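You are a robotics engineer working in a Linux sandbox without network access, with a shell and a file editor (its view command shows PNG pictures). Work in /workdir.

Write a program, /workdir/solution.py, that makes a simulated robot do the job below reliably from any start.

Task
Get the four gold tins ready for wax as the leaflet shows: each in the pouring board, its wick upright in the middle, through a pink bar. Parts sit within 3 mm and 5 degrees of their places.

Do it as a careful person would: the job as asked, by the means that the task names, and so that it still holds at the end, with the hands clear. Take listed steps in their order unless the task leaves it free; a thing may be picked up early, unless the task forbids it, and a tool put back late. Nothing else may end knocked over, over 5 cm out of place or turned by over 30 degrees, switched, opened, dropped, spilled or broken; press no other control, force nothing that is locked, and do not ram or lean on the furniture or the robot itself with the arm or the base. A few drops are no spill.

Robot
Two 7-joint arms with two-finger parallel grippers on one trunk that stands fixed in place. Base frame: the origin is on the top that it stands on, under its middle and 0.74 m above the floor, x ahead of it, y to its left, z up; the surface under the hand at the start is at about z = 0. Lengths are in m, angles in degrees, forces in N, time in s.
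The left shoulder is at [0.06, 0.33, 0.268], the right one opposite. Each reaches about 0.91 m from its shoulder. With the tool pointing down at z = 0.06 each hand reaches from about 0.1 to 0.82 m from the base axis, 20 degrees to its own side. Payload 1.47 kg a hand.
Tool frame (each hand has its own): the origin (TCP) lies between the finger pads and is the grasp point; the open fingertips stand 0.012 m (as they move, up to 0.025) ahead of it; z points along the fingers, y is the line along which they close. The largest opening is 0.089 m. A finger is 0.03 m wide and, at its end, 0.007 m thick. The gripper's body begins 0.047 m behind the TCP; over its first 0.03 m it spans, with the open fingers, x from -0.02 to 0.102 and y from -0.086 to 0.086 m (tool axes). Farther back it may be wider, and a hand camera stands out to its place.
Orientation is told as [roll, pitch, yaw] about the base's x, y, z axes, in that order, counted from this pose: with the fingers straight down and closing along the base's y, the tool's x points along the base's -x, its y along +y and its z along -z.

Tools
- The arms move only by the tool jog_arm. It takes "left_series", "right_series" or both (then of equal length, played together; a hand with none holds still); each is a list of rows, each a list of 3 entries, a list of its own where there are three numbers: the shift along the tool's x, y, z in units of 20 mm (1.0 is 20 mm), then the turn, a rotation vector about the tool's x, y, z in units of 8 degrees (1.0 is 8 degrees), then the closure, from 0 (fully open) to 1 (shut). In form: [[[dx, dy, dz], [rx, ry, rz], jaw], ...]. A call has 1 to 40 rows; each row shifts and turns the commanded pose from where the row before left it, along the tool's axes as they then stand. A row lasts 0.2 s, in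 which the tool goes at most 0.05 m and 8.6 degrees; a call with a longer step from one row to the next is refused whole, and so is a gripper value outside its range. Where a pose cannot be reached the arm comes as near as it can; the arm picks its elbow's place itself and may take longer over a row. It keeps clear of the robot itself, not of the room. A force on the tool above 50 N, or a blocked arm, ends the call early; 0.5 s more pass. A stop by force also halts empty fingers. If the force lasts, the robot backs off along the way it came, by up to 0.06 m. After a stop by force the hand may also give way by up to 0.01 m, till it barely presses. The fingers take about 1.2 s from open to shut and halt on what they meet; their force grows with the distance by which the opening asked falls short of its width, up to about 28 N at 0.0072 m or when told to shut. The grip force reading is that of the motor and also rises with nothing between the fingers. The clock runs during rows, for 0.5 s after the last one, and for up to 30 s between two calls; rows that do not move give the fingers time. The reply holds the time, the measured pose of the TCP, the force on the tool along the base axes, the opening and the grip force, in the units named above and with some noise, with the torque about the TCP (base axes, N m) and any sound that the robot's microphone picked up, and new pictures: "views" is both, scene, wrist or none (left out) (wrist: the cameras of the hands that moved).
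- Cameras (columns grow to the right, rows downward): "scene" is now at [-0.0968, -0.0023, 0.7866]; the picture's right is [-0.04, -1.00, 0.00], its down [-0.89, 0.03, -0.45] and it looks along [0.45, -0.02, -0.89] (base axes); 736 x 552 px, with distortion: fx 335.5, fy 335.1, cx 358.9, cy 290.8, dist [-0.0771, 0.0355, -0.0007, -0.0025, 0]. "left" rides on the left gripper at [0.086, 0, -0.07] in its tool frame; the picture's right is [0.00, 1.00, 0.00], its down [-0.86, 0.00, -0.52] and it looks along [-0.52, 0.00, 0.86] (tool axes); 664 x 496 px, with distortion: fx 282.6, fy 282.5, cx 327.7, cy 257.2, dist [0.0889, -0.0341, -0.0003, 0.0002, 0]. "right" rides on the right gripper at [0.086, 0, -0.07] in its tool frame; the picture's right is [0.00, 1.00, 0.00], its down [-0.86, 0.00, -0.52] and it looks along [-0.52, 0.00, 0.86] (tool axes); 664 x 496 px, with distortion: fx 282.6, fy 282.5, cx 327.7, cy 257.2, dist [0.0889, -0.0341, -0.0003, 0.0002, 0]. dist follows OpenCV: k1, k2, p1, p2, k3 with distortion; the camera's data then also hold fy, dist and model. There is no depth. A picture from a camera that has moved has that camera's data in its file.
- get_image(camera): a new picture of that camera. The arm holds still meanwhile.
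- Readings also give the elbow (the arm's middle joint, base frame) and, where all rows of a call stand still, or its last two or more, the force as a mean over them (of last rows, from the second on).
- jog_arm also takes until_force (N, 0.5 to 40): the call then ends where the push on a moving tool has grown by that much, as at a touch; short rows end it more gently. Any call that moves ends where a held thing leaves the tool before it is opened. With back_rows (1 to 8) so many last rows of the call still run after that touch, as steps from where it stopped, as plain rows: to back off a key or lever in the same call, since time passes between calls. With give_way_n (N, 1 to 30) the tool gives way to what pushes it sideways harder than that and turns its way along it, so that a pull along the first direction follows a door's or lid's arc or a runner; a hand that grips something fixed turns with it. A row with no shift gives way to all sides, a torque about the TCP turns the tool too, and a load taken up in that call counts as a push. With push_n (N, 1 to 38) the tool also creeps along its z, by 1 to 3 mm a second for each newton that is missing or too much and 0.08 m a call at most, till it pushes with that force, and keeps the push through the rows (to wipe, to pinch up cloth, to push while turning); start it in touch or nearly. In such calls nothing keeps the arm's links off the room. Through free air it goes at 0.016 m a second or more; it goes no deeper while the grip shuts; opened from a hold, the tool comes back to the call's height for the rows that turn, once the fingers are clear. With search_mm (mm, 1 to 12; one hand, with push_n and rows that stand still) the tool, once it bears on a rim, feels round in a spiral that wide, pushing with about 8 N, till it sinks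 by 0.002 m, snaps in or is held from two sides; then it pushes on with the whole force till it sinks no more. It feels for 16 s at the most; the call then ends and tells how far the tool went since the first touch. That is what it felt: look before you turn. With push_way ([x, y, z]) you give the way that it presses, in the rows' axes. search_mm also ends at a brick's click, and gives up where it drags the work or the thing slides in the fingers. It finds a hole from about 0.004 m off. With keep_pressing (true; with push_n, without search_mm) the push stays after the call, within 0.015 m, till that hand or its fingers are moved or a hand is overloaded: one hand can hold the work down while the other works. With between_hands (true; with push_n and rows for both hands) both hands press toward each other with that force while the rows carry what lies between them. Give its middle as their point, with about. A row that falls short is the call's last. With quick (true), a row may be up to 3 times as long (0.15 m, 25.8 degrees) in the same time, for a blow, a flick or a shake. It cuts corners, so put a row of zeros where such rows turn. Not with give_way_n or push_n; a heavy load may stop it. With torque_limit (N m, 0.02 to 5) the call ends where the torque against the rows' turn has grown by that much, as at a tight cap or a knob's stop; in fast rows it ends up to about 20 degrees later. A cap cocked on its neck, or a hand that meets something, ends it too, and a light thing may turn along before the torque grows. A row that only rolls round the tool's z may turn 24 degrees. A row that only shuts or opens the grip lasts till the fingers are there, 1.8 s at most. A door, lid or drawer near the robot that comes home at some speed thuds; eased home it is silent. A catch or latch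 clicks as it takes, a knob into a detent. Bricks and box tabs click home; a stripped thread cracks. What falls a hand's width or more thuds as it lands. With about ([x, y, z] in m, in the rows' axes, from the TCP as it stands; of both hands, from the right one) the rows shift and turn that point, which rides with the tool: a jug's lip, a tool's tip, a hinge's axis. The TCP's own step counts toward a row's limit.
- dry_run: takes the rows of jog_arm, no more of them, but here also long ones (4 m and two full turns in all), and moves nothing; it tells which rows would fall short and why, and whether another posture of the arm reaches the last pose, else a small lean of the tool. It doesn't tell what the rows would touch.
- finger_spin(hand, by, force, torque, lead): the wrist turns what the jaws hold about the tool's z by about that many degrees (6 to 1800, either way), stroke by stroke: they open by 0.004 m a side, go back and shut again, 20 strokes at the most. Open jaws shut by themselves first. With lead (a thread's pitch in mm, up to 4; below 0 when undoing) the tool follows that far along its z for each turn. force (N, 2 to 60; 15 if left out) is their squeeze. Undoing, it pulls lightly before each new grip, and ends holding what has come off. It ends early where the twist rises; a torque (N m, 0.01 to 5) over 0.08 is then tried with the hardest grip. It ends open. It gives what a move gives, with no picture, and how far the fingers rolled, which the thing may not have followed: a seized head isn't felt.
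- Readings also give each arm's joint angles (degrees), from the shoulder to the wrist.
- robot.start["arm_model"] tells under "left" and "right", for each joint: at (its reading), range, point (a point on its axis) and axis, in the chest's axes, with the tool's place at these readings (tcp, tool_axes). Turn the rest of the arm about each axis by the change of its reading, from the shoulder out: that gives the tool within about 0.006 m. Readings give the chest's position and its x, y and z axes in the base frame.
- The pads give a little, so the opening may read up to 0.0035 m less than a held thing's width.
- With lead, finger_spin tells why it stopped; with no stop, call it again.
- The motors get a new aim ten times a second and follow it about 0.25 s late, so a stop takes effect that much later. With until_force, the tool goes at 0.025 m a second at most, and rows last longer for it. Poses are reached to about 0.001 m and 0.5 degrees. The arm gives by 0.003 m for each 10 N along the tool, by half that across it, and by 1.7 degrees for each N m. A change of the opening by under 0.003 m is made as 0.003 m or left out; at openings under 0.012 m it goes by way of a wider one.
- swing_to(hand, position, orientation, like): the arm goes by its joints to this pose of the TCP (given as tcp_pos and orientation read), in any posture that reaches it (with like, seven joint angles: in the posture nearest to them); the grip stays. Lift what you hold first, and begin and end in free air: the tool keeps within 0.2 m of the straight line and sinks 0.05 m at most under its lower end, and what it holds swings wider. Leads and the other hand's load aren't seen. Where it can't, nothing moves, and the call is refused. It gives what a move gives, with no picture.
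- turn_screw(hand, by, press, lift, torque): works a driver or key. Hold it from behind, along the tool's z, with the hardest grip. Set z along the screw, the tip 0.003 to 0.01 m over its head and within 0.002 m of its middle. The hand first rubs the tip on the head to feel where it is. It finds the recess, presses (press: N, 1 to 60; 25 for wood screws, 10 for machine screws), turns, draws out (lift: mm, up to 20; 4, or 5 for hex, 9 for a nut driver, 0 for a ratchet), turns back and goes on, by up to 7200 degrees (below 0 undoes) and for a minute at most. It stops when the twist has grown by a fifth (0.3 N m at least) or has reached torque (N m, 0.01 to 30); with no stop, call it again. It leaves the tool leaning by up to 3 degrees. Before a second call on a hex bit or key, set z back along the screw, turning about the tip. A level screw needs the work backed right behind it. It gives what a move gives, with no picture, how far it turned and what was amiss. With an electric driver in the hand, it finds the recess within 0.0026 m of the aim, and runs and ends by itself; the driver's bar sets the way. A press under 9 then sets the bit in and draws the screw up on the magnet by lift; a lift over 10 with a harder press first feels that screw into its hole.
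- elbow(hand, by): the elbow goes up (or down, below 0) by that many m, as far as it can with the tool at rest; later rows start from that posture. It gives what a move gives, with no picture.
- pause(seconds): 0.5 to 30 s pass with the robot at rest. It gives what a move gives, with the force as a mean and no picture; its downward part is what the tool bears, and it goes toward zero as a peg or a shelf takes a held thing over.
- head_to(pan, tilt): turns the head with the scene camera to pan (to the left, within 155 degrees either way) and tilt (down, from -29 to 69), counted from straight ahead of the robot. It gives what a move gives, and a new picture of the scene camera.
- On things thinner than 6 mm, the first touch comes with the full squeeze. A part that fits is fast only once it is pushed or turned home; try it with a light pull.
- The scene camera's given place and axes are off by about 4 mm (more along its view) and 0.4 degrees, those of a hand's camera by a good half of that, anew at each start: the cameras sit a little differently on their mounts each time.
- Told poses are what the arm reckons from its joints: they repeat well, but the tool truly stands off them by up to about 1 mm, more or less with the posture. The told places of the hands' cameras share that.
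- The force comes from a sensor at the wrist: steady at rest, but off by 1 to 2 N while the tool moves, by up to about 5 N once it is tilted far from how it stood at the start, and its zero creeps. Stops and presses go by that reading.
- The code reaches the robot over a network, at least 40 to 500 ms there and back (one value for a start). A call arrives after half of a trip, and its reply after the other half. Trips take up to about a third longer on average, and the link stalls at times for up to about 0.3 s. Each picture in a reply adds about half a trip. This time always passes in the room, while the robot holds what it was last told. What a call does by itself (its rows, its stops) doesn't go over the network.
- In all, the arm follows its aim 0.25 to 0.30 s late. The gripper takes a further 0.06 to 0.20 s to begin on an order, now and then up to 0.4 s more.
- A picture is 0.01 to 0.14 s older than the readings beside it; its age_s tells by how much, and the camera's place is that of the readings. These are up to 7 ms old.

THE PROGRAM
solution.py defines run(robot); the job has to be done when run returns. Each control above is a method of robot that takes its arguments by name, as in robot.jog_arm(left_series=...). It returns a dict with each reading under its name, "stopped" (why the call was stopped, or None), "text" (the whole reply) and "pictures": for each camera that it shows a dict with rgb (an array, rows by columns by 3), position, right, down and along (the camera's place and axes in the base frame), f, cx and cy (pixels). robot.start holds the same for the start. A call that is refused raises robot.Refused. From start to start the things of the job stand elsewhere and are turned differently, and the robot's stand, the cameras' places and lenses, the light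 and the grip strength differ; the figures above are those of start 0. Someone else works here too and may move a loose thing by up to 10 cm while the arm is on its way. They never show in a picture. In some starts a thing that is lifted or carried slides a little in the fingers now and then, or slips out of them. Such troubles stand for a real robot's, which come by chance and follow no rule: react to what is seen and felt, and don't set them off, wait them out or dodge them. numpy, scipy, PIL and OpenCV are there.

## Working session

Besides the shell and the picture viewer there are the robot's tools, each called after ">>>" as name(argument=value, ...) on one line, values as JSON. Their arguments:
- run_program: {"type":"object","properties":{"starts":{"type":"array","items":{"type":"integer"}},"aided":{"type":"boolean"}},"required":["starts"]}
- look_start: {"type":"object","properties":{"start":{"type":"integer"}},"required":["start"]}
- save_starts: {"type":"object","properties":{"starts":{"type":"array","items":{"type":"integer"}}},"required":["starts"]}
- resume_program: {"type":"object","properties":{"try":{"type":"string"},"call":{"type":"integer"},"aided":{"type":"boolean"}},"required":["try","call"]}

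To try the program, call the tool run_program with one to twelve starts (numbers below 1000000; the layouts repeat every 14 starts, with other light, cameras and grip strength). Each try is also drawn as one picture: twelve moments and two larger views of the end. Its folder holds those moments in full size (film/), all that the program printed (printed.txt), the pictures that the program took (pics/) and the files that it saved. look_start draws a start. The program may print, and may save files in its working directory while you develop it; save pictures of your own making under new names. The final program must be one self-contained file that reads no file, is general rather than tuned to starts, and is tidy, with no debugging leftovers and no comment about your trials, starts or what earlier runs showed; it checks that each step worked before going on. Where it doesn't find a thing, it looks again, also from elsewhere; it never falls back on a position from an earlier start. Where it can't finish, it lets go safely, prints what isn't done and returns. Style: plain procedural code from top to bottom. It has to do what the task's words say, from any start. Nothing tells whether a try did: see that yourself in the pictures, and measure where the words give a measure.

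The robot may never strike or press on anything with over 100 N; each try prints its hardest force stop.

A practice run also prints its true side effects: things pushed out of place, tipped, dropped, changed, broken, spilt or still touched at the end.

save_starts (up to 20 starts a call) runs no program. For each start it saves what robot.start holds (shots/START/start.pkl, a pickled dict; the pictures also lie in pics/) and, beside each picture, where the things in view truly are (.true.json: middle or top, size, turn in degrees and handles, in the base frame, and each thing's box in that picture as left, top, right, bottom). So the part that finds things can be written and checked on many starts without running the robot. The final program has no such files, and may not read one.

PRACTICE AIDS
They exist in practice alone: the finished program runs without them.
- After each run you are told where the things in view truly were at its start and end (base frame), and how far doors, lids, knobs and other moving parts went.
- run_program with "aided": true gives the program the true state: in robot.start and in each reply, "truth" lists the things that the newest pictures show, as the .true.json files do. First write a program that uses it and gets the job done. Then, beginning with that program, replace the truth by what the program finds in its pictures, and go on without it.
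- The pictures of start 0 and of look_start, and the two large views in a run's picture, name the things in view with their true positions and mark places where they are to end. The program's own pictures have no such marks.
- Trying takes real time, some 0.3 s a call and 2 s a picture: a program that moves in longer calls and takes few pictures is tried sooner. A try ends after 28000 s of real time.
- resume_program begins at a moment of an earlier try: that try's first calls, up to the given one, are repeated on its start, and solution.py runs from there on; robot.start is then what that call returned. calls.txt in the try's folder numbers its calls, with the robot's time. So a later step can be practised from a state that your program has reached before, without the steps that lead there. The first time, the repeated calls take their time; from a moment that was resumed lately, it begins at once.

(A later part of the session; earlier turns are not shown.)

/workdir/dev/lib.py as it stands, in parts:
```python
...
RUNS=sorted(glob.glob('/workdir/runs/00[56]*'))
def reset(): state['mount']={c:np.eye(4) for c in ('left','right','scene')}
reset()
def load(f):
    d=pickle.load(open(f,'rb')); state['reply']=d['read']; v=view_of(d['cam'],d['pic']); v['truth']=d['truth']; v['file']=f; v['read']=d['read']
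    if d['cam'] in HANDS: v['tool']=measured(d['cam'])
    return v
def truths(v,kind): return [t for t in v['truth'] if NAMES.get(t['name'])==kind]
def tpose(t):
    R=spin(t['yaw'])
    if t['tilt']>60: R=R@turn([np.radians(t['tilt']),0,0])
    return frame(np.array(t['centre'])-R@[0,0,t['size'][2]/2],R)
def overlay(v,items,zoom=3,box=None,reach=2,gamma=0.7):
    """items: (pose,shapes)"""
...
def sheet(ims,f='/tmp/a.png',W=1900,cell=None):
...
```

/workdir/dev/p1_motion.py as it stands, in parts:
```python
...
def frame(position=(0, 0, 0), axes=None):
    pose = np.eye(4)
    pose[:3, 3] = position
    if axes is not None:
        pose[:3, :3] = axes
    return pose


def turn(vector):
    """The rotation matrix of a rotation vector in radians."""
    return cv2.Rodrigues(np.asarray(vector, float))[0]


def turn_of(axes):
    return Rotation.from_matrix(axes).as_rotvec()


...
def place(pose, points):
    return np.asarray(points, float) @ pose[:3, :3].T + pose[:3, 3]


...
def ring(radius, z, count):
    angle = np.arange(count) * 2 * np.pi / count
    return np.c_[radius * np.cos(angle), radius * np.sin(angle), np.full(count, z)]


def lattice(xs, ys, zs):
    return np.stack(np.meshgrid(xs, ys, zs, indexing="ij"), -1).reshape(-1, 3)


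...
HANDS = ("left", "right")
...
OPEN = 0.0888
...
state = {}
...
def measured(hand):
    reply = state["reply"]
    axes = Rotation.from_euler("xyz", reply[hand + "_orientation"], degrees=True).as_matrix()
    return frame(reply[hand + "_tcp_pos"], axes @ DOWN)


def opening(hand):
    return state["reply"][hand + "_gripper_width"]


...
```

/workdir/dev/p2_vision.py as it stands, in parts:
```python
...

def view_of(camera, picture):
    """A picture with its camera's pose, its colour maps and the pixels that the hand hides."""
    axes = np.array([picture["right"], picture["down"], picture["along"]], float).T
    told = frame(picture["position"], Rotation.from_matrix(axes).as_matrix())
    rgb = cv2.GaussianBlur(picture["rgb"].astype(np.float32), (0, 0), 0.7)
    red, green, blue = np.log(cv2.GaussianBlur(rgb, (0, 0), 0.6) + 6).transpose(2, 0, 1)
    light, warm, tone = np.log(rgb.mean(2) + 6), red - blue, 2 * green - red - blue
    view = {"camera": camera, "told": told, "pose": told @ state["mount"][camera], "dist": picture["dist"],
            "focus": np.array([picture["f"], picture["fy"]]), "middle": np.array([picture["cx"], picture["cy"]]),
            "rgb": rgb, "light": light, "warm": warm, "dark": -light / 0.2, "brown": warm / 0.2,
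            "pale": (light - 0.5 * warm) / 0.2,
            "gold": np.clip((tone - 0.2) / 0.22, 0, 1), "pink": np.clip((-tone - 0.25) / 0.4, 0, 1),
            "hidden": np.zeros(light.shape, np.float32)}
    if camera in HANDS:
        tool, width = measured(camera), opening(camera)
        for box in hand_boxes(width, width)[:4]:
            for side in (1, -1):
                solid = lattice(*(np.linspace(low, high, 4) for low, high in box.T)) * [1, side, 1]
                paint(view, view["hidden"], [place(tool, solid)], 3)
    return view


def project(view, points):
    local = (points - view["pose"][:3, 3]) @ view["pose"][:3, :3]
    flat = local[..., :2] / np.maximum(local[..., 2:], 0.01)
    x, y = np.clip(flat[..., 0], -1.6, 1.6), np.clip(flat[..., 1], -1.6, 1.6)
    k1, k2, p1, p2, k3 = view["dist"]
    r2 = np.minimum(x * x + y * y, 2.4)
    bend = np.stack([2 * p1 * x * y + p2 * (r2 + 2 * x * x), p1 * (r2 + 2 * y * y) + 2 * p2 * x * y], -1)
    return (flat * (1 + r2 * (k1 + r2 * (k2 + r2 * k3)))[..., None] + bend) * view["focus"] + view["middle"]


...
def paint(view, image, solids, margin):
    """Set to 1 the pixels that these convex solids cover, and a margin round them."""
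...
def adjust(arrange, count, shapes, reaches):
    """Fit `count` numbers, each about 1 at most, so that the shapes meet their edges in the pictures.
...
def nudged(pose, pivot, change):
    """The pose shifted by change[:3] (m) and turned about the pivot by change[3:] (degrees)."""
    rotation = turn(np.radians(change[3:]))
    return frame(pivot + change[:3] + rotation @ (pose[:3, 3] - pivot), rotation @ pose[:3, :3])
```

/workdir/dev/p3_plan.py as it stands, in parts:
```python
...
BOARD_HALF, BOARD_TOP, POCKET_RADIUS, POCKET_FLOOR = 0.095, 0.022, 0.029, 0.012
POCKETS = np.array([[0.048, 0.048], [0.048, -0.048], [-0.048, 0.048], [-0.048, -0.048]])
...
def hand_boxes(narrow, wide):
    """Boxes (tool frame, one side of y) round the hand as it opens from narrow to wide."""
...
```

View /tmp/a.png

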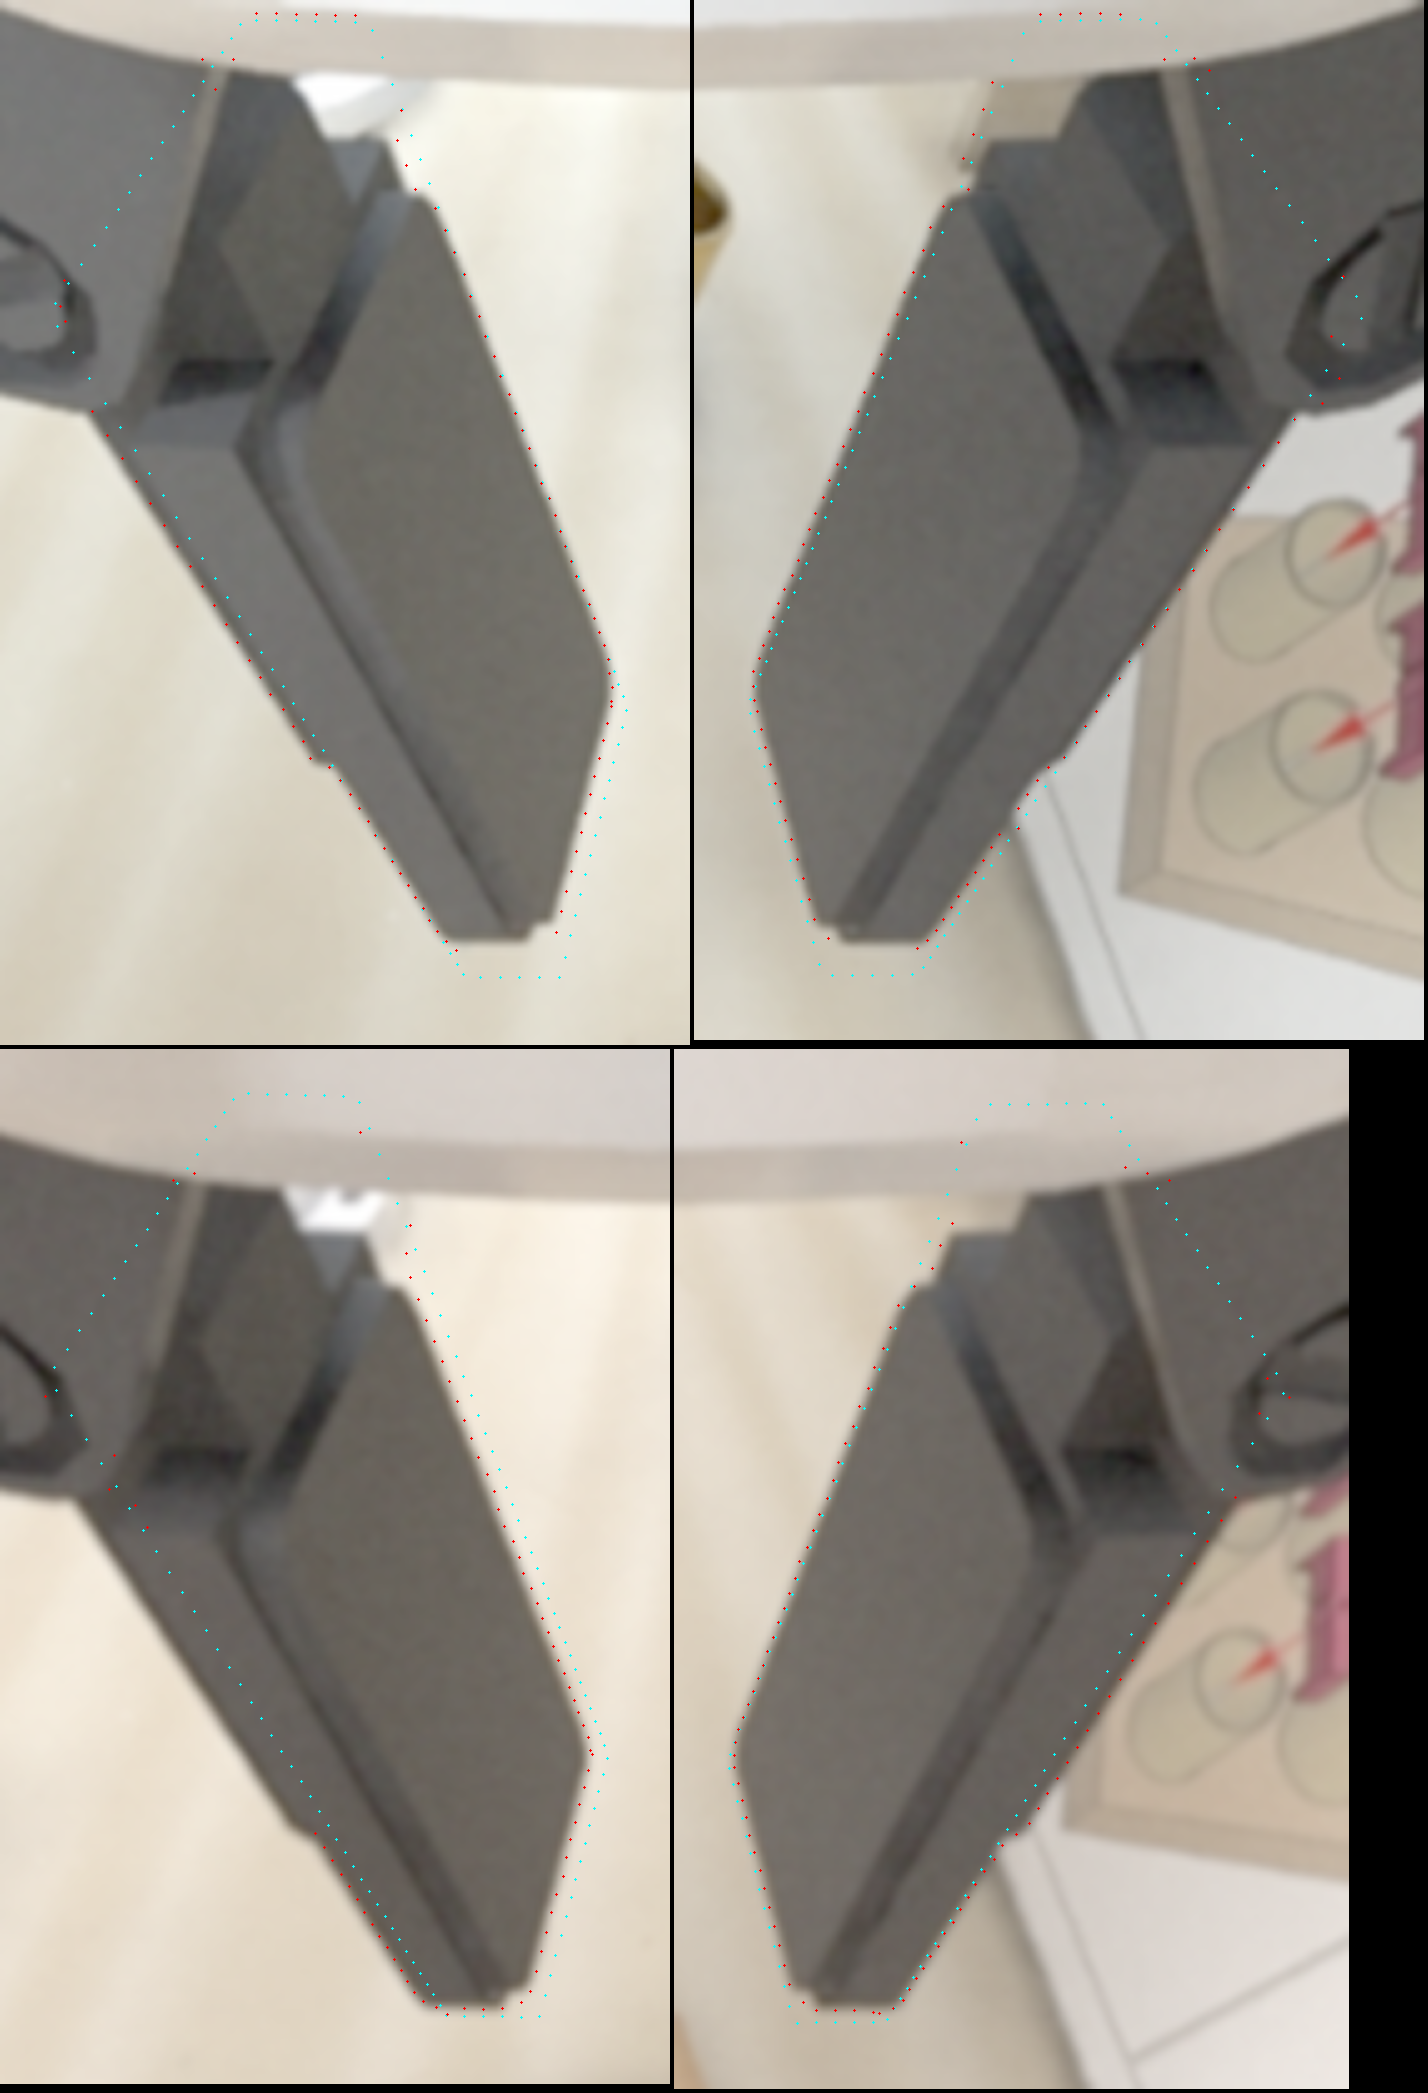

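```bash
cd /workdir && cat > /tmp/m.py <<'E'
exec(open('dev/lib.py').read())
M=pickle.load(open('/tmp/mounts.pkl','rb'))
V=[]
for (r,h),m in M.items():
    state['mount'][h]=m
    fs=sorted(glob.glob(r+'/*%s_cal*'%h)); v=load(fs[1] if 'start0' not in r else fs[2]); w=v['read'][h+'_gripper_width']
    hid=np.zeros_like(v['hidden'])
    for s in (1,-1): paint(v,hid,[place(v['tool'],lattice([-.02,.016],[s*(w/2+.004),s*.08],[-.05,-.022]))],2)
    V.append((v,hid,w,r[-7:]+h[0]))
print([x[2] for x in V])
g0=np.array([.0145,.0105,.0115,.007,.0085,-.002,-.028,0.0,.0145])
def fshape(g,w=OPEN):
    a,z1,z3,t3,t4,zs,z0,dy,b=g; y=w/2+dy
    return [('dark',[s*np.array([0,1,0])*p+p*[1,0,1] for s in (1,-1) for p in (lattice([-a,a],[y,y+.002],[z0,z1]),lattice([-b,b],[y+.0018,y+t3],[zs,z3]),lattice([-b,b],[y+.0018,y+t4],[z0,zs]))])]
S=np.array([.001,.001,.001,.2,.2,.2])
def fitall(g,S=S):
    out=[];q=[]
    for v,hid,w,nm in V:
        arr=lambda n:[({**v,'pose':v['pose']@nudged(np.eye(4),np.zeros(3),n*S)},v['tool'],hid)]
        n,t=adjust(arr,6,fshape(g),(8,5,3,2)); out.append(n); q.append(t[0,2]/t[0,1])
    return np.array(out),np.array(q)
from scipy.optimize import minimize
def cost(x):
    n,q=fitall(g0+x*.001); return (n**2).sum(1).mean()*0.01-q.mean()+0.001*(x[[0,8]]**2).sum()
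x=np.zeros(9); c=cost(x)
for step in (0.8,0.4,0.2,0.1):
  for rep in range(2):
    for i in range(9):
        for s in (1,-1):
            while True:
                y=x.copy(); y[i]+=s*step; c2=cost(y)
                if c2<c: x,c=y,c2
                else: break
  print(step,c,(g0*1000+x))
g=g0+x*.001; n,q=fitall(g,S*[3,3,3,1,1,1])
for k,(v,hid,w,nm) in enumerate(V): print(nm,n[k]*[3,3,3,.2,.2,.2],q[k].round(2))
print((n*[3,3,3,.2,.2,.2]).mean(0),(n*[3,3,3,.2,.2,.2]).std(0))
ims=[]
for k in (5,16):
    v,hid,w,nm=V[k]; v={**v,'pose':v['pose']@nudged(np.eye(4),np.zeros(3),n[k]*S*[3,3,3,1,1,1]),'hidden':hid}
    for s in (0,3): ims.append(overlay(v,[(v['tool'],[('dark',fshape(g)[0][1][s:s+3])])],zoom=4,gamma=.45))
sheet(ims)
E
time python /tmp/m.py
```

```text
[0.0888, 0.0888, 0.0888, 0.0888, 0.0887, 0.0887, 0.0887, 0.0887, 0.0889, 0.0889, 0.0887, 0.0887, 0.0889, 0.0889, 0.0889, 0.0889, 0.0888, 0.0888]
0.8 -0.8766878371615857 [ 14.5  11.3  11.5   7.8   8.5  -5.2 -24.8   0.   14.5]
0.4 -0.8786784316805407 [ 14.9  11.3  11.5   7.8   8.5  -5.6 -24.8   0.   14.5]
0.2 -0.9027691035984529 [ 14.7  11.1  11.3   7.8   8.7  -5.4 -25.    0.2  14.7]
0.1 -0.9053322750231254 [ 14.6  11.1  11.3   7.8   8.7  -5.5 -25.    0.2  14.7]
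_start0l [ 0.56 -0.38  0.48  0.01  0.    0.01] 0.85
_start0r [-2.1  -0.42  0.66  0.01  0.04  0.11] 0.83
_start1l [-0.39 -0.5   0.29  0.02 -0.01 -0.07] 0.94
_start1r [ 1.41 -2.15 -0.44  0.02  0.06  0.19] 0.93
start10l [ 0.4  -0.35 -0.16 -0.01  0.01 -0.12] 0.9
start10r [ 1.   -1.87 -0.56  0.02  0.02 -0.02] 0.94
start11l [-0.62 -0.71  0.11 -0.02  0.01 -0.04] 0.93
start11r [-0.25 -0.08  0.02  0.01  0.03  0.15] 0.94
start12l [ 0.84 -0.14 -0.03  0.03  0.01  0.01] 0.95
start12r [-2.02 -0.07  0.31  0.01  0.02  0.05] 0.94
start13l [-0.48  0.16 -0.14  0.02  0.07  0.  ] 0.94
start13r [-0.33 -2.64  0.24  0.02  0.05  0.05] 0.94
_start2l [-0.64 -0.41  0.83  0.03 -0.02 -0.09] 0.95
_start2r [ 1.88 -0.33  0.46  0.    0.03  0.02] 0.96
_start7l [ 0.32 -0.48  0.26 -0.01  0.06  0.03] 0.95
_start7r [-2.09 -1.85 -0.28  0.01  0.06  0.17] 0.96
_start8l [-0.79 -0.61  0.14  0.02  0.02  0.1 ] 0.95
_start8r [ 1.19 -0.9   0.36 -0.02 -0.   -0.03] 0.96
[-0.12 -0.76  0.14  0.01  0.02  0.03] [1.15 0.78 0.36 0.01 0.03 0.09]
real	0m31.755s
user	0m31.654s
sys	0m0.271s
```

View /tmp/a.png

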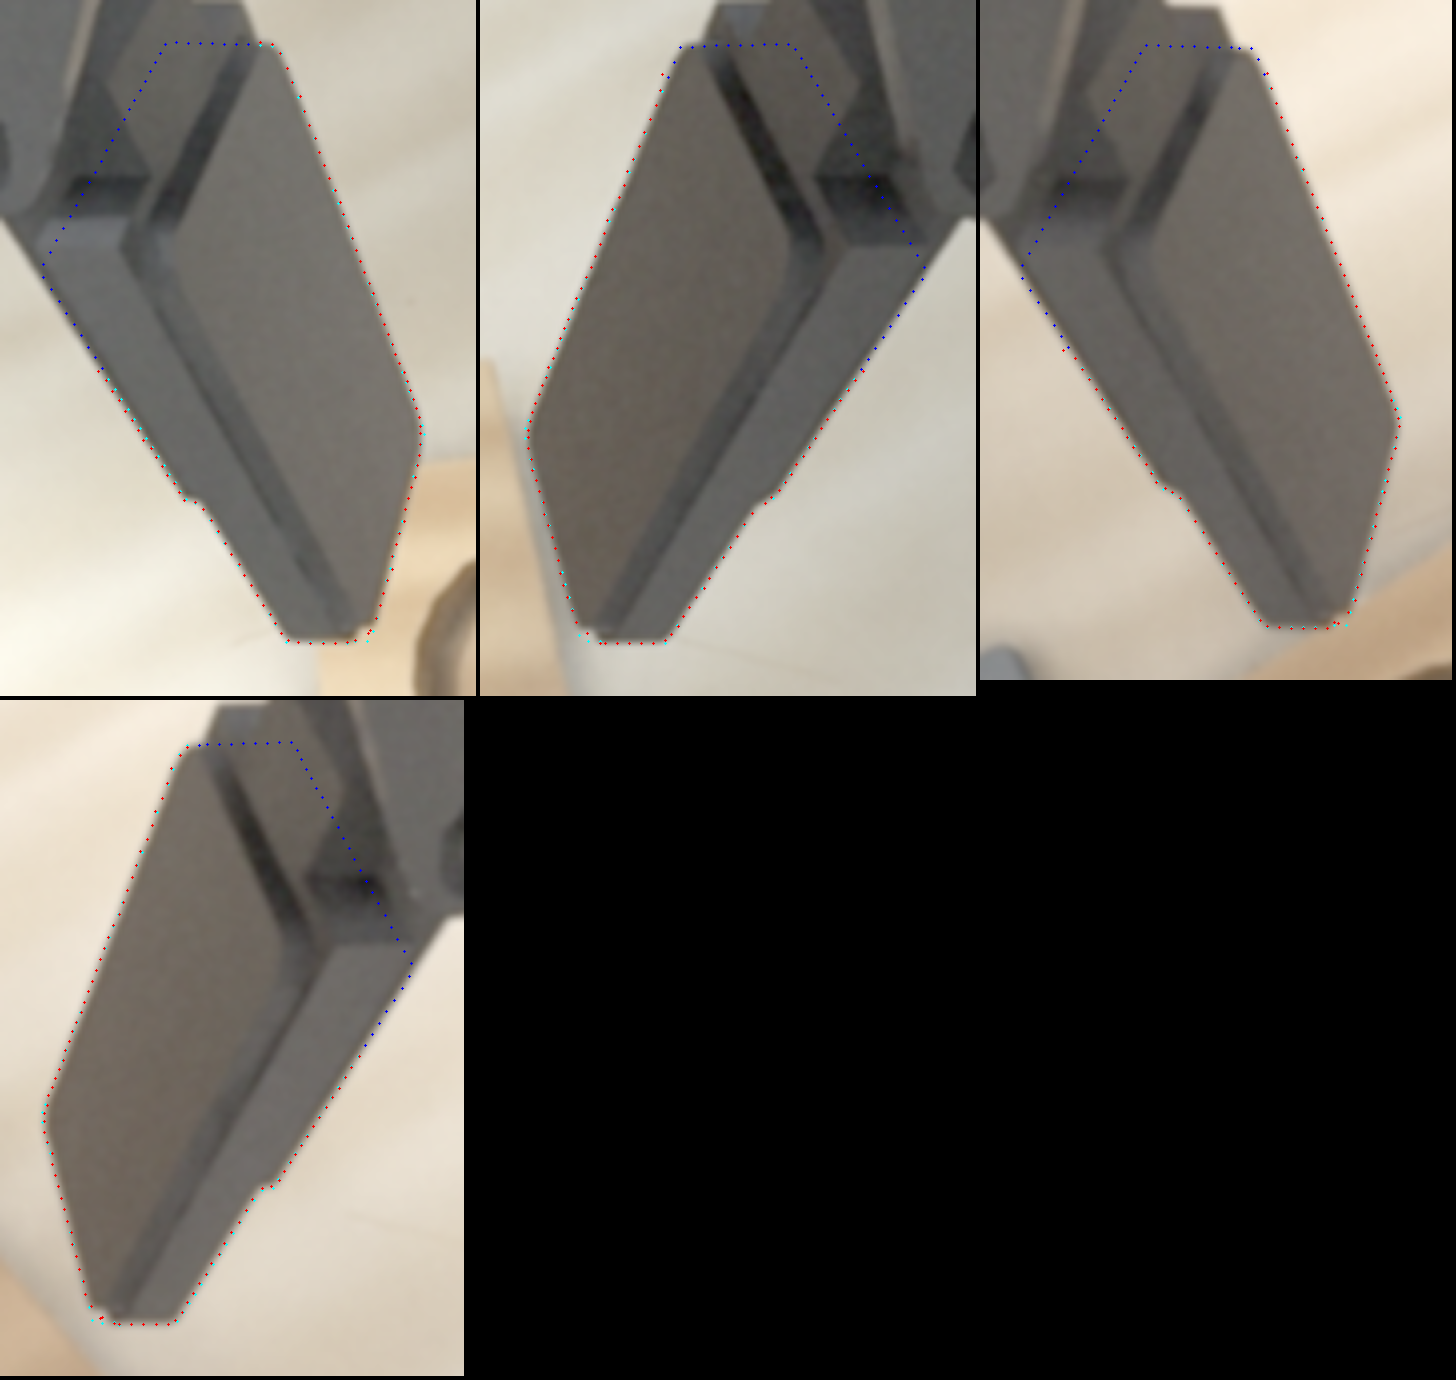

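```bash
cd /workdir && cat >> dev/p2_vision.py <<'E'


# ---------------------------------------------------------------- what the parts look like

def mirrored(solids, axis):
    return [solid * np.where(np.arange(3) == axis, side, 1) for side in (1, -1) for solid in solids]


FINGERS = mirrored([lattice([-0.0146, 0.0146], [0.0446, 0.0466], [-0.025, 0.0111]),
                    lattice([-0.0147, 0.0147], [0.0464, 0.0524], [-0.0055, 0.0113]),
                    lattice([-0.0147, 0.0147], [0.0464, 0.0533], [-0.025, -0.0055])], 1)
FINGER_LINKS = mirrored([lattice([-0.02, 0.016], [0.0484, 0.08], [-0.05, -0.022])], 1)


def calibrate(view):
    """Find how the hand's camera sits on its mount, from the open fingers in its picture."""
    tool, hidden = view["tool"], np.zeros_like(view["hidden"])
    paint(view, hidden, [place(tool, solid) for solid in FINGER_LINKS], 6)

    def mount(numbers):
        return nudged(np.eye(4), np.zeros(3), numbers * [0.003, 0.003, 0.003, 0.25, 0.25, 0.25])

    numbers, tally = adjust(lambda numbers: [({**view, "pose": view["told"] @ mount(numbers)}, tool, hidden)],
                            6, [("dark", FINGERS)], (20, 14, 8, 5, 3, 2))
    state["mount"][view["camera"]] = mount(numbers)
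    return tally[0, 2] / tally[0, 1]
E
sed -i 's/        tool, width = measured(camera), opening(camera)/        view["tool"], width = measured(camera), opening(camera)/; s/paint(view, view\["hidden"\], \[place(tool, solid)\], 3)/paint(view, view["hidden"], [place(view["tool"], solid)], 3)/' dev/p2_vision.py
cat > /tmp/m.py <<'E'
exec(open('dev/lib.py').read())
def bshape(half=BOARD_HALF,r=POCKET_RADIUS,pitch=0.048,top=BOARD_TOP):
    return [('brown',[lattice(np.linspace(-half,half,5),np.linspace(-half,half,5),[0,top])]),('dark',[ring(r,top,36)+[*(p/0.048*pitch),0] for p in POCKETS])]
M={};A=[]
for r in RUNS:
  for h in HANDS:
    fs=sorted(glob.glob(r+'/*%s_cal*'%h)); ms=[]
    for f in fs:
        reset(); q=calibrate(load(f)); ms.append(np.r_[state['mount'][h][:3,3]*1000,q])
    reset(); calibrate(load(fs[1] if 'start0' not in r else fs[2])); M[r,h]=state['mount'][h]; A.append(M[r,h][:3,3])
    out=[]
    for f in fs[:3]:
        v=load(f); T=tpose(truths(v,'board')[0]); T[2,3]=0
        S=np.array([.01,.01,.003,.5,.5,3])
        n,t=adjust(lambda n:[(v,nudged(T,T[:3,3],n*S),v['hidden'])],6,bshape(),(12,8,5,3,2,2)); out.append(np.round(n*S*[1000,1000,1000,1,1,1],1)[:5])
    print(r[-7:],h[0],np.mean(ms,0),np.ptp(ms,axis=0),*out)
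pickle.dump(M,open('/workdir/dev/mounts.pkl','wb'))
for s in range(14):
    st=pickle.load(open('shots/%d/start.pkl'%s,'rb')); state['reply']=st
    for h in HANDS:
        reset(); q=calibrate(view_of(h,st['pictures'][h]))
        if q>0.75 and s in (3,4,5,6,9): A.append(state['mount'][h][:3,3])
        print(round(q,2),end=' ')
print(len(A),np.mean(A,0)*1000,np.std(A,0)*1000)
E
time python /tmp/m.py
```

```text
_start0 l [ 1.18 -1.51  2.14  0.89] [1.16 0.95 1.24 0.1 ] [ 0.4  0.8 -0.9 -0.1 -0. ] [-0.   0.8 -0.5 -0.  -0.1] [ 0.3  0.8 -0.5 -0.1 -0.1]
_start0 r [ 1.72 -0.82 -0.5   0.89] [3.36 3.65 3.39 0.11] [-1.3 -3.1 -1.1 -0.1 -0.1] [ 1.5 -2.3 -1.1  0.   0.1] [ 0.1 -0.3 -0.9 -0.1  0. ]
_start1 l [-0.72  0.73 -2.28  0.94] [0.75 0.45 0.77 0.01] [ 0.4 -1.6 -0.3 -0.2 -0. ] [ 0.8 -1.1 -0.4 -0.  -0. ] [-0.5 -0.  -0.8  0.2 -0.1]
_start1 r [-1.76 -1.21  1.02  0.93] [2.63 3.19 1.73 0.01] [-1.6 -0.8 -1.2 -0.2 -0. ] [ 0.5 -1.  -0.5 -0.1 -0.1] [ 2.7  3.5 -0.9  0.  -0.2]
start10 l [2.95 0.28 2.31 0.9 ] [0.43 0.3  0.7  0.02] [-0.6 -0.7  0.2 -0.1  0.1] [ 0.2 -1.   0.1 -0.1  0. ] [ 0.1  0.6  0.   0.1 -0.1]
start10 r [ 1.92  0.05 -3.83  0.94] [1.48 3.02 1.46 0.01] [-2.1  0.4 -0.5  0.   0. ] [-0.2  0.6 -0.1  0.   0.1] [ 0.2  4.4 -0.9  0.  -0. ]
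start11 l [ 1.27 -0.25  5.51  0.93] [0.69 0.71 0.6  0.01] [-0.2 -0.6 -0.4 -0.1  0. ] [-0.1  0.2 -0.4  0.   0.1] [-1.4  0.6 -0.4 -0.1  0.1]
start11 r [-1.06  1.6  -3.39  0.95] [3.01 0.85 0.13 0.01] [ 1.4 -1.8 -0.5 -0.3 -0.1] [ 1.2 -1.1 -0.6 -0.2 -0.2] [ 1.8 -0.7 -0.   0.2 -0. ]
start12 l [-0.49 -1.51 -1.83  0.95] [1.07 0.92 0.82 0.01] [-0.6  0.6  0.1 -0.1 -0. ] [ 0.2 -0.1 -0.1 -0.1  0.1] [ 1.4  1.2 -0.2  0.  -0.1]
start12 r [ 0.11  0.25 -2.98  0.95] [2.18 3.03 1.72 0.01] [ 0.8 -1.2 -0.6  0.1  0. ] [-0.9  0.1 -0.7 -0.   0.2] [-2.8 -2.  -0.6 -0.2 -0.1]
start13 l [ 1.38 -0.9   1.07  0.93] [0.79 0.69 0.68 0.01] [ 1.3 -1.   0.2 -0.1  0. ] [ 0.8 -0.5 -0.2 -0.   0. ] [ 1.  -0.5 -0.   0.   0. ]
start13 r [ 0.98  0.83 -1.19  0.94] [2.5  3.18 0.86 0.01] [-1.6 -1.2 -1.5  0.1  0.2] [ 0.  -0.1 -1.2 -0.   0.2] [-1.1  2.8 -2.3  0.  -0. ]
_start2 l [-0.54 -2.49  0.03  0.95] [1.47 0.37 0.46 0.01] [-0.3  0.7 -1.   0.  -0.1] [-0.5  1.1 -0.8  0.1  0. ] [-2.3  0.5 -0.9  0.  -0. ]
_start2 r [ 0.85  0.66 -0.52  0.96] [3.56 3.02 1.74 0.01] [-0.8  1.9 -0.7  0.  -0.1] [-0.2  0.3 -0.9  0.1  0. ] [ 3.2  1.9 -0.8 -0.1  0. ]
_start7 l [ 0.91 -0.72  2.52  0.94] [0.74 0.32 0.63 0.  ] [-0.4  0.  -0.6 -0.  -0.1] [ 0.1 -0.2 -0.2  0.1  0. ] [ 0.3  0.4 -0.4  0.   0. ]
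_start7 r [-0.27  1.15 -3.23  0.96] [2.58 2.23 1.46 0.01] [ 0.5 -2.8 -0.9 -0.   0.1] [ 0.6 -0.2 -0.5 -0.   0.1] [-2.4  0.4 -1.5  0.  -0. ]
_start8 l [-0.77  0.65 -4.4   0.95] [0.8  1.1  0.53 0.01] [ 0.4 -1.5 -0.5 -0.3 -0.1] [ 0.9 -0.2 -0.6 -0.1 -0.1] [-0.5  0.8 -0.4  0.2  0. ]
_start8 r [0.22 0.99 1.54 0.95] [2.13 2.08 1.24 0.01] [-0.2 -0.  -1.  -0.1 -0.1] [ 0.8 -0.7 -0.8 -0.  -0. ] [ 2.4  1.4 -0.7 -0.1 -0. ]
0.88 0.91 0.9 0.85 0.93 0.96 0.95 0.89 0.86 0.91 0.88 0.92 0.93 0.91 0.93 0.92 0.95 0.89 0.95 0.91 0.86 0.93 0.9 0.87 0.93 0.9 0.91 0.94 28 [ 0.25 -0.24 -0.83] [1.48 1.58 2.62]
real	0m5.487s
user	0m5.391s
sys	0m0.272s
```

```bash
cd /workdir && cat > /tmp/m.py <<'E'
exec(open('dev/lib.py').read())
r=RUNS[6]
st=pickle.load(open('shots/2/start.pkl','rb')); state['reply']=st
for h in HANDS:
    v=view_of(h,st['pictures'][h]); m=np.linalg.inv(v['tool'])@v['told']; print(h,'start',m[:3,3]*1000,np.degrees(turn_of(m[:3,:3])), st['pictures'][h]['position'],st['pictures'][h]['right'],st[h+'_orientation'])
    for f in sorted(glob.glob(r+'/*_%s_*.pkl'%h))[:12]:
        v=load(f); m=np.linalg.inv(v['tool'])@v['told']
        reset()
        T=v['tool']; v['tool']=v['told']@np.linalg.inv(frame([.086,0,-.07],turn(turn_of(m[:3,:3]))))
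        print(f[-24:],m[:3,3]*1000,np.degrees(turn_of(m[:3,:3])),v['read'][h+'_gripper_width'])
E
time python /tmp/m.py
```

```text
left start [ 86.3   -0.73 -70.5 ] [-24.35 -24.49  87.54] [ 0.37 -0.08  0.33] [0. 1. 0.] [0.1, 0.0, -0.1]
_start2/001_left_cal.pkl [ 85.8    0.45 -70.4 ] [-24.33 -24.36  87.56] 0.0889
_start2/002_left_cal.pkl [ 85.59   0.68 -70.9 ] [-24.34 -24.28  87.65] 0.0889
_start2/003_left_cal.pkl [ 85.52  -0.95 -70.15] [-24.54 -24.39  87.6 ] 0.0889
start2/004_left_park.pkl [ 85.48   0.8  -70.55] [-24.32 -24.34  87.51] 0.0889
art2/010_left_survey.pkl [ 85.28   0.01 -70.05] [-24.33 -24.26  87.66] 0.0889
2/011_left_hover_tin.pkl [ 85.08   0.23 -70.99] [-24.32 -24.2   87.65] 0.0781
t2/012_left_grip_tin.pkl [ 84.85   0.45 -70.37] [-24.37 -24.34  87.64] 0.0547
t2/013_left_over_tin.pkl [ 85.27  -0.   -70.31] [-24.36 -24.31  87.63] 0.0547
t2/014_left_done_tin.pkl [ 84.72   0.48 -70.82] [-24.47 -24.29  87.66] 0.0684
art2/015_left_survey.pkl [ 86.74   0.37 -70.45] [-24.55 -24.37  87.53] 0.0889
2/016_left_hover_tin.pkl [ 84.67   0.02 -70.68] [-24.36 -24.15  87.68] 0.0781
t2/017_left_grip_tin.pkl [ 84.82  -0.08 -70.23] [-24.39 -24.33  87.67] 0.0554
right start [-276.4   109.85 -112.72] [-10.63 -40.31 145.41] [ 0.29 -0.41  0.41] [-0.  1. -0.] [0.1, -0.1, 0.0]
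start2/005_right_cal.pkl [ 83.84  -1.46 -68.11] [-24.3  -24.5   87.53] 0.0889
start2/006_right_cal.pkl [ 85.43  -2.29 -68.19] [-24.32 -24.32  87.65] 0.0889
start2/007_right_cal.pkl [ 87.41   1.29 -67.85] [-24.53 -24.43  87.65] 0.0889
tart2/008_right_park.pkl [ 83.18  -0.43 -68.14] [-24.21 -24.34  87.47] 0.0889
rt2/031_right_survey.pkl [ 84.22  -1.44 -67.95] [-24.33 -24.39  87.66] 0.0889
032_right_hover_wick.pkl [ 87.79  -1.13 -68.38] [-24.36 -24.35  87.68] 0.022
/033_right_grip_wick.pkl [ 87.99  -1.49 -68.04] [-24.41 -24.35  87.59] 0.0029
/034_right_over_wick.pkl [ 88.39  -1.34 -68.31] [-24.42 -24.35  87.51] 0.0
tart2/035_right_lost.pkl [ 88.15  -1.25 -68.37] [-24.43 -24.32  87.62] 0.0889
rt2/037_right_survey.pkl [ 84.14  -1.65 -67.71] [-24.4  -24.51  87.56] 0.0889
038_right_hover_wick.pkl [ 88.03  -1.32 -68.5 ] [-24.4  -24.27  87.62] 0.022
/039_right_grip_wick.pkl [ 88.01  -1.25 -68.42] [-24.45 -24.33  87.64] 0.0029
real	0m0.631s
user	0m0.768s
sys	0m0.064s
```

```bash
cd /workdir && python - <<'E'
s=open('dev/p2_vision.py').read()
old=s[s.index('def view_of'):s.index('def project')]
new='''CAMERA_MOUNT = frame([0.086, 0, -0.07], Rotation.from_euler("YZ", [-31.2, 90], degrees=True).as_matrix())


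def view_of(camera, picture):
    """A picture with its camera's pose, its colour maps and the pixels that the hand hides."""
    rgb = cv2.GaussianBlur(picture["rgb"].astype(np.float32), (0, 0), 0.7)
    red, green, blue = np.log(cv2.GaussianBlur(rgb, (0, 0), 0.6) + 6).transpose(2, 0, 1)
    light, warm, tone = np.log(rgb.mean(2) + 6), red - blue, 2 * green - red - blue
    view = {"camera": camera, "dist": picture["dist"], "focus": np.array([picture["f"], picture["fy"]]),
            "middle": np.array([picture["cx"], picture["cy"]]), "hidden": np.zeros(light.shape, np.float32),
            "rgb": rgb, "light": light, "warm": warm, "dark": -light / 0.2, "brown": warm / 0.2,
            "pale": (light - 0.5 * warm) / 0.2,
            "gold": np.clip((tone - 0.2) / 0.22, 0, 1), "pink": np.clip((-tone - 0.25) / 0.4, 0, 1)}
    if camera == "scene":
        axes = np.array([picture["right"], picture["down"], picture["along"]], float).T
        view["pose"] = frame(picture["position"], Rotation.from_matrix(axes).as_matrix())
        return view
    view["tool"], width = measured(camera), opening(camera)
    view["pose"] = view["tool"] @ state["mount"][camera]
    boxes = [lattice(*(np.linspace(low, high, 4) for low, high in box.T)) for box in hand_boxes(width, width)[:4]]
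    paint(view, view["hidden"], [place(view["tool"], solid) for solid in mirrored(boxes, 1)], 3)
    return view


'''
s=s.replace(old,new)
s=s.replace('''        return nudged(np.eye(4), np.zeros(3), numbers * [0.003, 0.003, 0.003, 0.25, 0.25, 0.25])''','''        return nudged(CAMERA_MOUNT, CAMERA_MOUNT[:3, 3], numbers * [0.003, 0.003, 0.003, 0.25, 0.25, 0.25])''').replace('view["told"] @ mount(numbers)','tool @ mount(numbers)')
open('dev/p2_vision.py','w').write(s)
s=open('dev/lib.py').read()
s=s.replace("{c:np.eye(4) for c in ('left','right','scene')}","{c:CAMERA_MOUNT for c in HANDS}").replace("    if d['cam'] in HANDS: v['tool']=measured(d['cam'])\n","    v['pic']=d['pic']\n")
open('dev/lib.py','w').write(s)
E
cat > /tmp/m.py <<'E'
exec(open('dev/lib.py').read())
def bshape(half=BOARD_HALF,r=POCKET_RADIUS,pitch=0.048,top=BOARD_TOP):
    return [('brown',[lattice(np.linspace(-half,half,5),np.linspace(-half,half,5),[0,top])]),('dark',[ring(r,top,36)+[*(p/0.048*pitch),0] for p in POCKETS])]
M={};A=[];Z=[]
for r in RUNS:
  for h in HANDS:
    fs=sorted(glob.glob(r+'/*%s_cal*'%h)); ms=[];rot=[]
    for f in fs:
        reset(); v=load(f); q=calibrate(v); ms.append(np.r_[state['mount'][h][:3,3]*1000,q])
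        ax=np.array([v['pic'][k] for k in ('right','down','along')]).T; rot.append(np.degrees(turn_of(v['tool'][:3,:3].T@ax@CAMERA_MOUNT[:3,:3].T)))
    reset(); calibrate(load(fs[1] if 'start0' not in r else fs[2])); M[r,h]=state['mount'][h]; A.append(np.mean(rot,0))
    out=[]
    for f in fs[:3]:
        v=load(f); T=tpose(truths(v,'board')[0]); T[2,3]=0
        S=np.array([.01,.01,.003,1,1,3])
        n,t=adjust(lambda n:[(v,nudged(T,T[:3,3],n*S),v['hidden'])],6,bshape(),(12,8,5,3,2,2)); out.append(np.round(n*S*[1000,1000,1000,1,1,1],1)[:3])
        Z.append(np.r_[v['tool'][:3,:3].T@(n*S)[:3]*1000,v['tool'][:3,:3].T@(n*S)[3:]])
    print(r[-7:],h[0],np.mean(ms,0),np.ptp(ms,axis=0)[:3],np.mean(rot,0),*out)
pickle.dump(M,open('/workdir/dev/mounts.pkl','wb')); print(np.mean(A,0),np.mean(Z,0),np.std(Z,0))
E
time python /tmp/m.py
```

```text
_start0 l [ 85.63   0.85 -67.63   0.89] [0.11 0.1  0.13] [ 0.02  0.05 -0.01] [ 0.7  0.1 -1.1] [ 0.4  0.1 -0.1] [ 0.1  0.8 -0.6]
_start0 r [ 86.91   2.36 -68.23   0.89] [0.04 0.06 0.07] [-0.02  0.02 -0.02] [-0.6 -0.5 -1.2] [-0.2 -0.1 -1. ] [-0.1 -0.4 -0.9]
_start1 l [ 86.2   -0.51 -72.5    0.94] [0.07 0.07 0.03] [-0.01  0.04  0.03] [ 0.2 -1.3 -0.6] [ 0.8 -1.1 -0.4] [ 0.3 -0.1 -0.7]
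_start1 r [ 85.88  -2.48 -67.01   0.93] [0.06 0.05 0.07] [0.01 0.03 0.02] [-0.1 -1.2 -0.9] [ 0.4 -1.  -0.6] [-0.4 -0.3 -0.3]
start10 l [ 84.37   2.82 -68.43   0.9 ] [0.01 0.05 0.01] [-0.01  0.02  0.07] [-0.1 -0.2 -0.3] [ 0.3 -1.1  0.1] [-0.3  0.3 -0.3]
start10 r [ 87.07   1.33 -72.08   0.94] [0.   0.03 0.01] [0.04 0.02 0.04] [-0.5  0.6 -0.6] [-0.2  0.5 -0.1] [-0.5  0.6 -0.5]
start11 l [ 82.97   1.16 -65.54   0.93] [0.04 0.03 0.03] [-0.02  0.09  0.03] [-0.4  0.  -0.9] [-0.3  0.4 -0.5] [-0.5 -0.4 -0.6]
start11 r [ 86.35  -1.23 -72.56   0.95] [0.04 0.03 0.02] [-0.01  0.08  0.06] [ 0.4 -1.7 -0.4] [ 1.2 -1.  -0.5] [-0.   0.1 -0.4]
start12 l [ 87.87  -0.7  -70.97   0.95] [0.02 0.01 0.04] [-0.02  0.07 -0.  ] [-0.4  0.4  0.1] [ 0.   0.1 -0.1] [-0.1  0.5 -0.3]
start12 r [ 87.15   0.52 -71.21   0.95] [0.03 0.01 0.05] [ 0.02  0.08 -0.  ] [-0.6  0.6 -0.7] [-1.3  0.2 -0.7] [-0.9 -0.  -0.8]
start13 l [ 85.97   1.55 -68.58   0.94] [0.01 0.01 0.02] [0.01 0.07 0.08] [ 0.9 -0.8 -0.5] [ 0.7 -0.5 -0.2] [ 0.4 -0.4 -0.8]
start13 r [ 85.18   0.82 -70.32   0.94] [0.03 0.07 0.03] [0.02 0.04 0.09] [-0.4 -0.1 -0.7] [-0.3 -0.2 -1.2] [-0.1 -0.6 -1.3]
_start2 l [ 87.85  -0.46 -69.01   0.95] [0.04 0.03 0.04] [-0.04  0.1   0.01] [-0.8  1.2 -0.6] [-0.9  1.3 -0.9] [-0.9  0.9 -0.5]
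_start2 r [ 85.32  -0.   -68.78   0.96] [0.01 0.03 0.04] [0.01 0.07 0.03] [-0.4  0.2 -0.8] [-0.5  0.5 -0.9] [-0.6  0.3 -0.8]
_start7 l [ 84.98   0.8  -67.73   0.94] [0.02 0.02 0.03] [-0.03  0.03 -0.01] [-0.2 -0.4 -0.3] [-0.  -0.2 -0.2] [-0.7 -0.1 -0.6]
_start7 r [ 86.07   0.18 -72.11   0.96] [0.02 0.04 0.02] [0.01 0.06 0.04] [-0.2 -0.3 -0.6] [ 0.4 -0.3 -0.5] [ 0.  -0.  -0.9]
_start8 l [ 87.5   -0.62 -74.4    0.95] [0.01 0.05 0.09] [-0.02  0.1  -0.02] [-0.1 -0.3 -0.7] [ 0.7  0.  -0.6] [-0.   1.1 -0.8]
_start8 r [ 83.99  -0.22 -67.86   0.95] [0.05 0.04 0.02] [ 0.01  0.11 -0.04] [ 0.4 -0.6 -1. ] [ 0.4 -0.4 -0.8] [-0.2 -0.  -0.7]
[-0.    0.06  0.02] [ 0.1  -0.04  0.62 -0.02 -0.02 -0.01] [0.66 0.45 0.31 0.12 0.14 0.28]
real	0m4.674s
user	0m4.797s
sys	0m0.076s
```

```bash
cd /workdir && cat >> dev/lib.py <<'E'
MOUNTS=pickle.load(open('/workdir/dev/mounts.pkl','rb'))
def views(pat,runs=RUNS,limit=99):
    for r in runs:
        state['mount']={h:MOUNTS[r,h] for h in HANDS}
        for f in sorted(glob.glob(r+'/*'+pat+'*.pkl'))[:limit]: yield load(f)
def near_truth(v,kind,at=(0,0,0.05)):
    c=truths(v,kind)
    return min(c,key=lambda t:np.linalg.norm(t['centre']-place(v['tool'],at))) if c else None
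def descend(cost,x,steps):
    c=cost(x)
    for step in steps:
        for i in range(len(x)):
            for s in (1,-1):
                while True:
                    y=x.copy(); y[i]+=s*step; c2=cost(y)
                    if c2<c-1e-5: x,c=y,c2
                    else: break
        print(step,round(c,4),x)
    return x
E
cat > /tmp/m.py <<'E'
exec(open('dev/lib.py').read())
def tshape(g):
    rw,rb,hb,r0,h0,ri,top=g*.001
    return [('gold',[np.vstack([ring(r0,0,36),ring(rw-(rw-r0)*.3,h0*.3,36),ring(rw,h0,36),ring(rw,top-hb,36)]),np.vstack([ring(rb,top-hb,36),ring(rb,top-.0005,36)])]),('dark',[ring(ri,top-.0003,36)])]
V=[]
for pat in ('hover_tin','done_tin'):
  for v in views(pat,limit=2):
    t=near_truth(v,'tin',(0,0,0.08))
    if t['tilt']==0: V.append((v,tpose(t)))
print(len(V))
S=np.array([.005,.005,.003,5,5,0])
def fit(g):
    return [adjust(lambda n:[(v,nudged(T,T[:3,3]+[0,0,.021],n*S),v['hidden'])],6,tshape(g),(6,3,2)) for v,T in V]
def cost(g):
    R=fit(g); n=np.array([a for a,_ in R])*S; t=sum(b for _,b in R)
    return -(t[:,2].sum()/t[:,1].sum())+0.1*(n[:,2].mean()*1000+0.3)**2
g=descend(cost,np.array([27.5,28,2,25,3,26,42.]),(.6,.3,.15))
R=fit(g); n=np.array([a for a,_ in R])*S
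loc=np.array([np.r_[v['tool'][:3,:3].T@a[:3]*1000,v['tool'][:3,:3].T@a[3:]] for (v,_),a in zip(V,n)])
print(loc.mean(0),loc.std(0),np.abs(loc).max(0)); print(np.array([b[:,2]/b[:,1] for _,b in R]).T)
sheet([overlay(v,[(nudged(T,T[:3,3]+[0,0,.021],a),tshape(g))],zoom=3) for (v,T),a in list(zip(V,n))[::3]][:8])
E
time python /tmp/m.py
```

```text
31
0.6 -0.7188 [25.7 26.8  2.  25.   1.8 26.  42. ]
0.3 -0.7246 [26.  26.5  2.  25.3  1.8 26.  42. ]
0.15 -0.7251 [25.85 26.5   2.   25.3   1.8  26.   42.  ]
[-0.25 -0.05  0.3   0.05  0.27 -0.01] [0.93 0.74 1.15 0.26 0.58 0.05] [1.86 2.57 2.85 0.46 1.59 0.15]
[[0.45 0.48 0.68 0.55 0.59 0.49 0.55 0.6  0.56 0.55 0.65 0.5  0.52 0.47 0.44 0.49 0.35 0.56 0.6  0.4  0.45 0.61 0.67 0.52 0.59 0.62 0.64 0.59 0.65 0.66 0.68]
 [0.96 0.95 0.89 0.97 0.84 0.96 0.97 0.96 0.92 0.76 0.89 0.98 0.98 0.97 0.97 0.96 0.97 0.98 0.98 0.98 0.96 0.97 0.94 0.97 0.99 0.98 0.98 0.97 0.98 0.98 0.98]]
real	0m12.356s
user	0m12.121s
sys	0m0.392s
```

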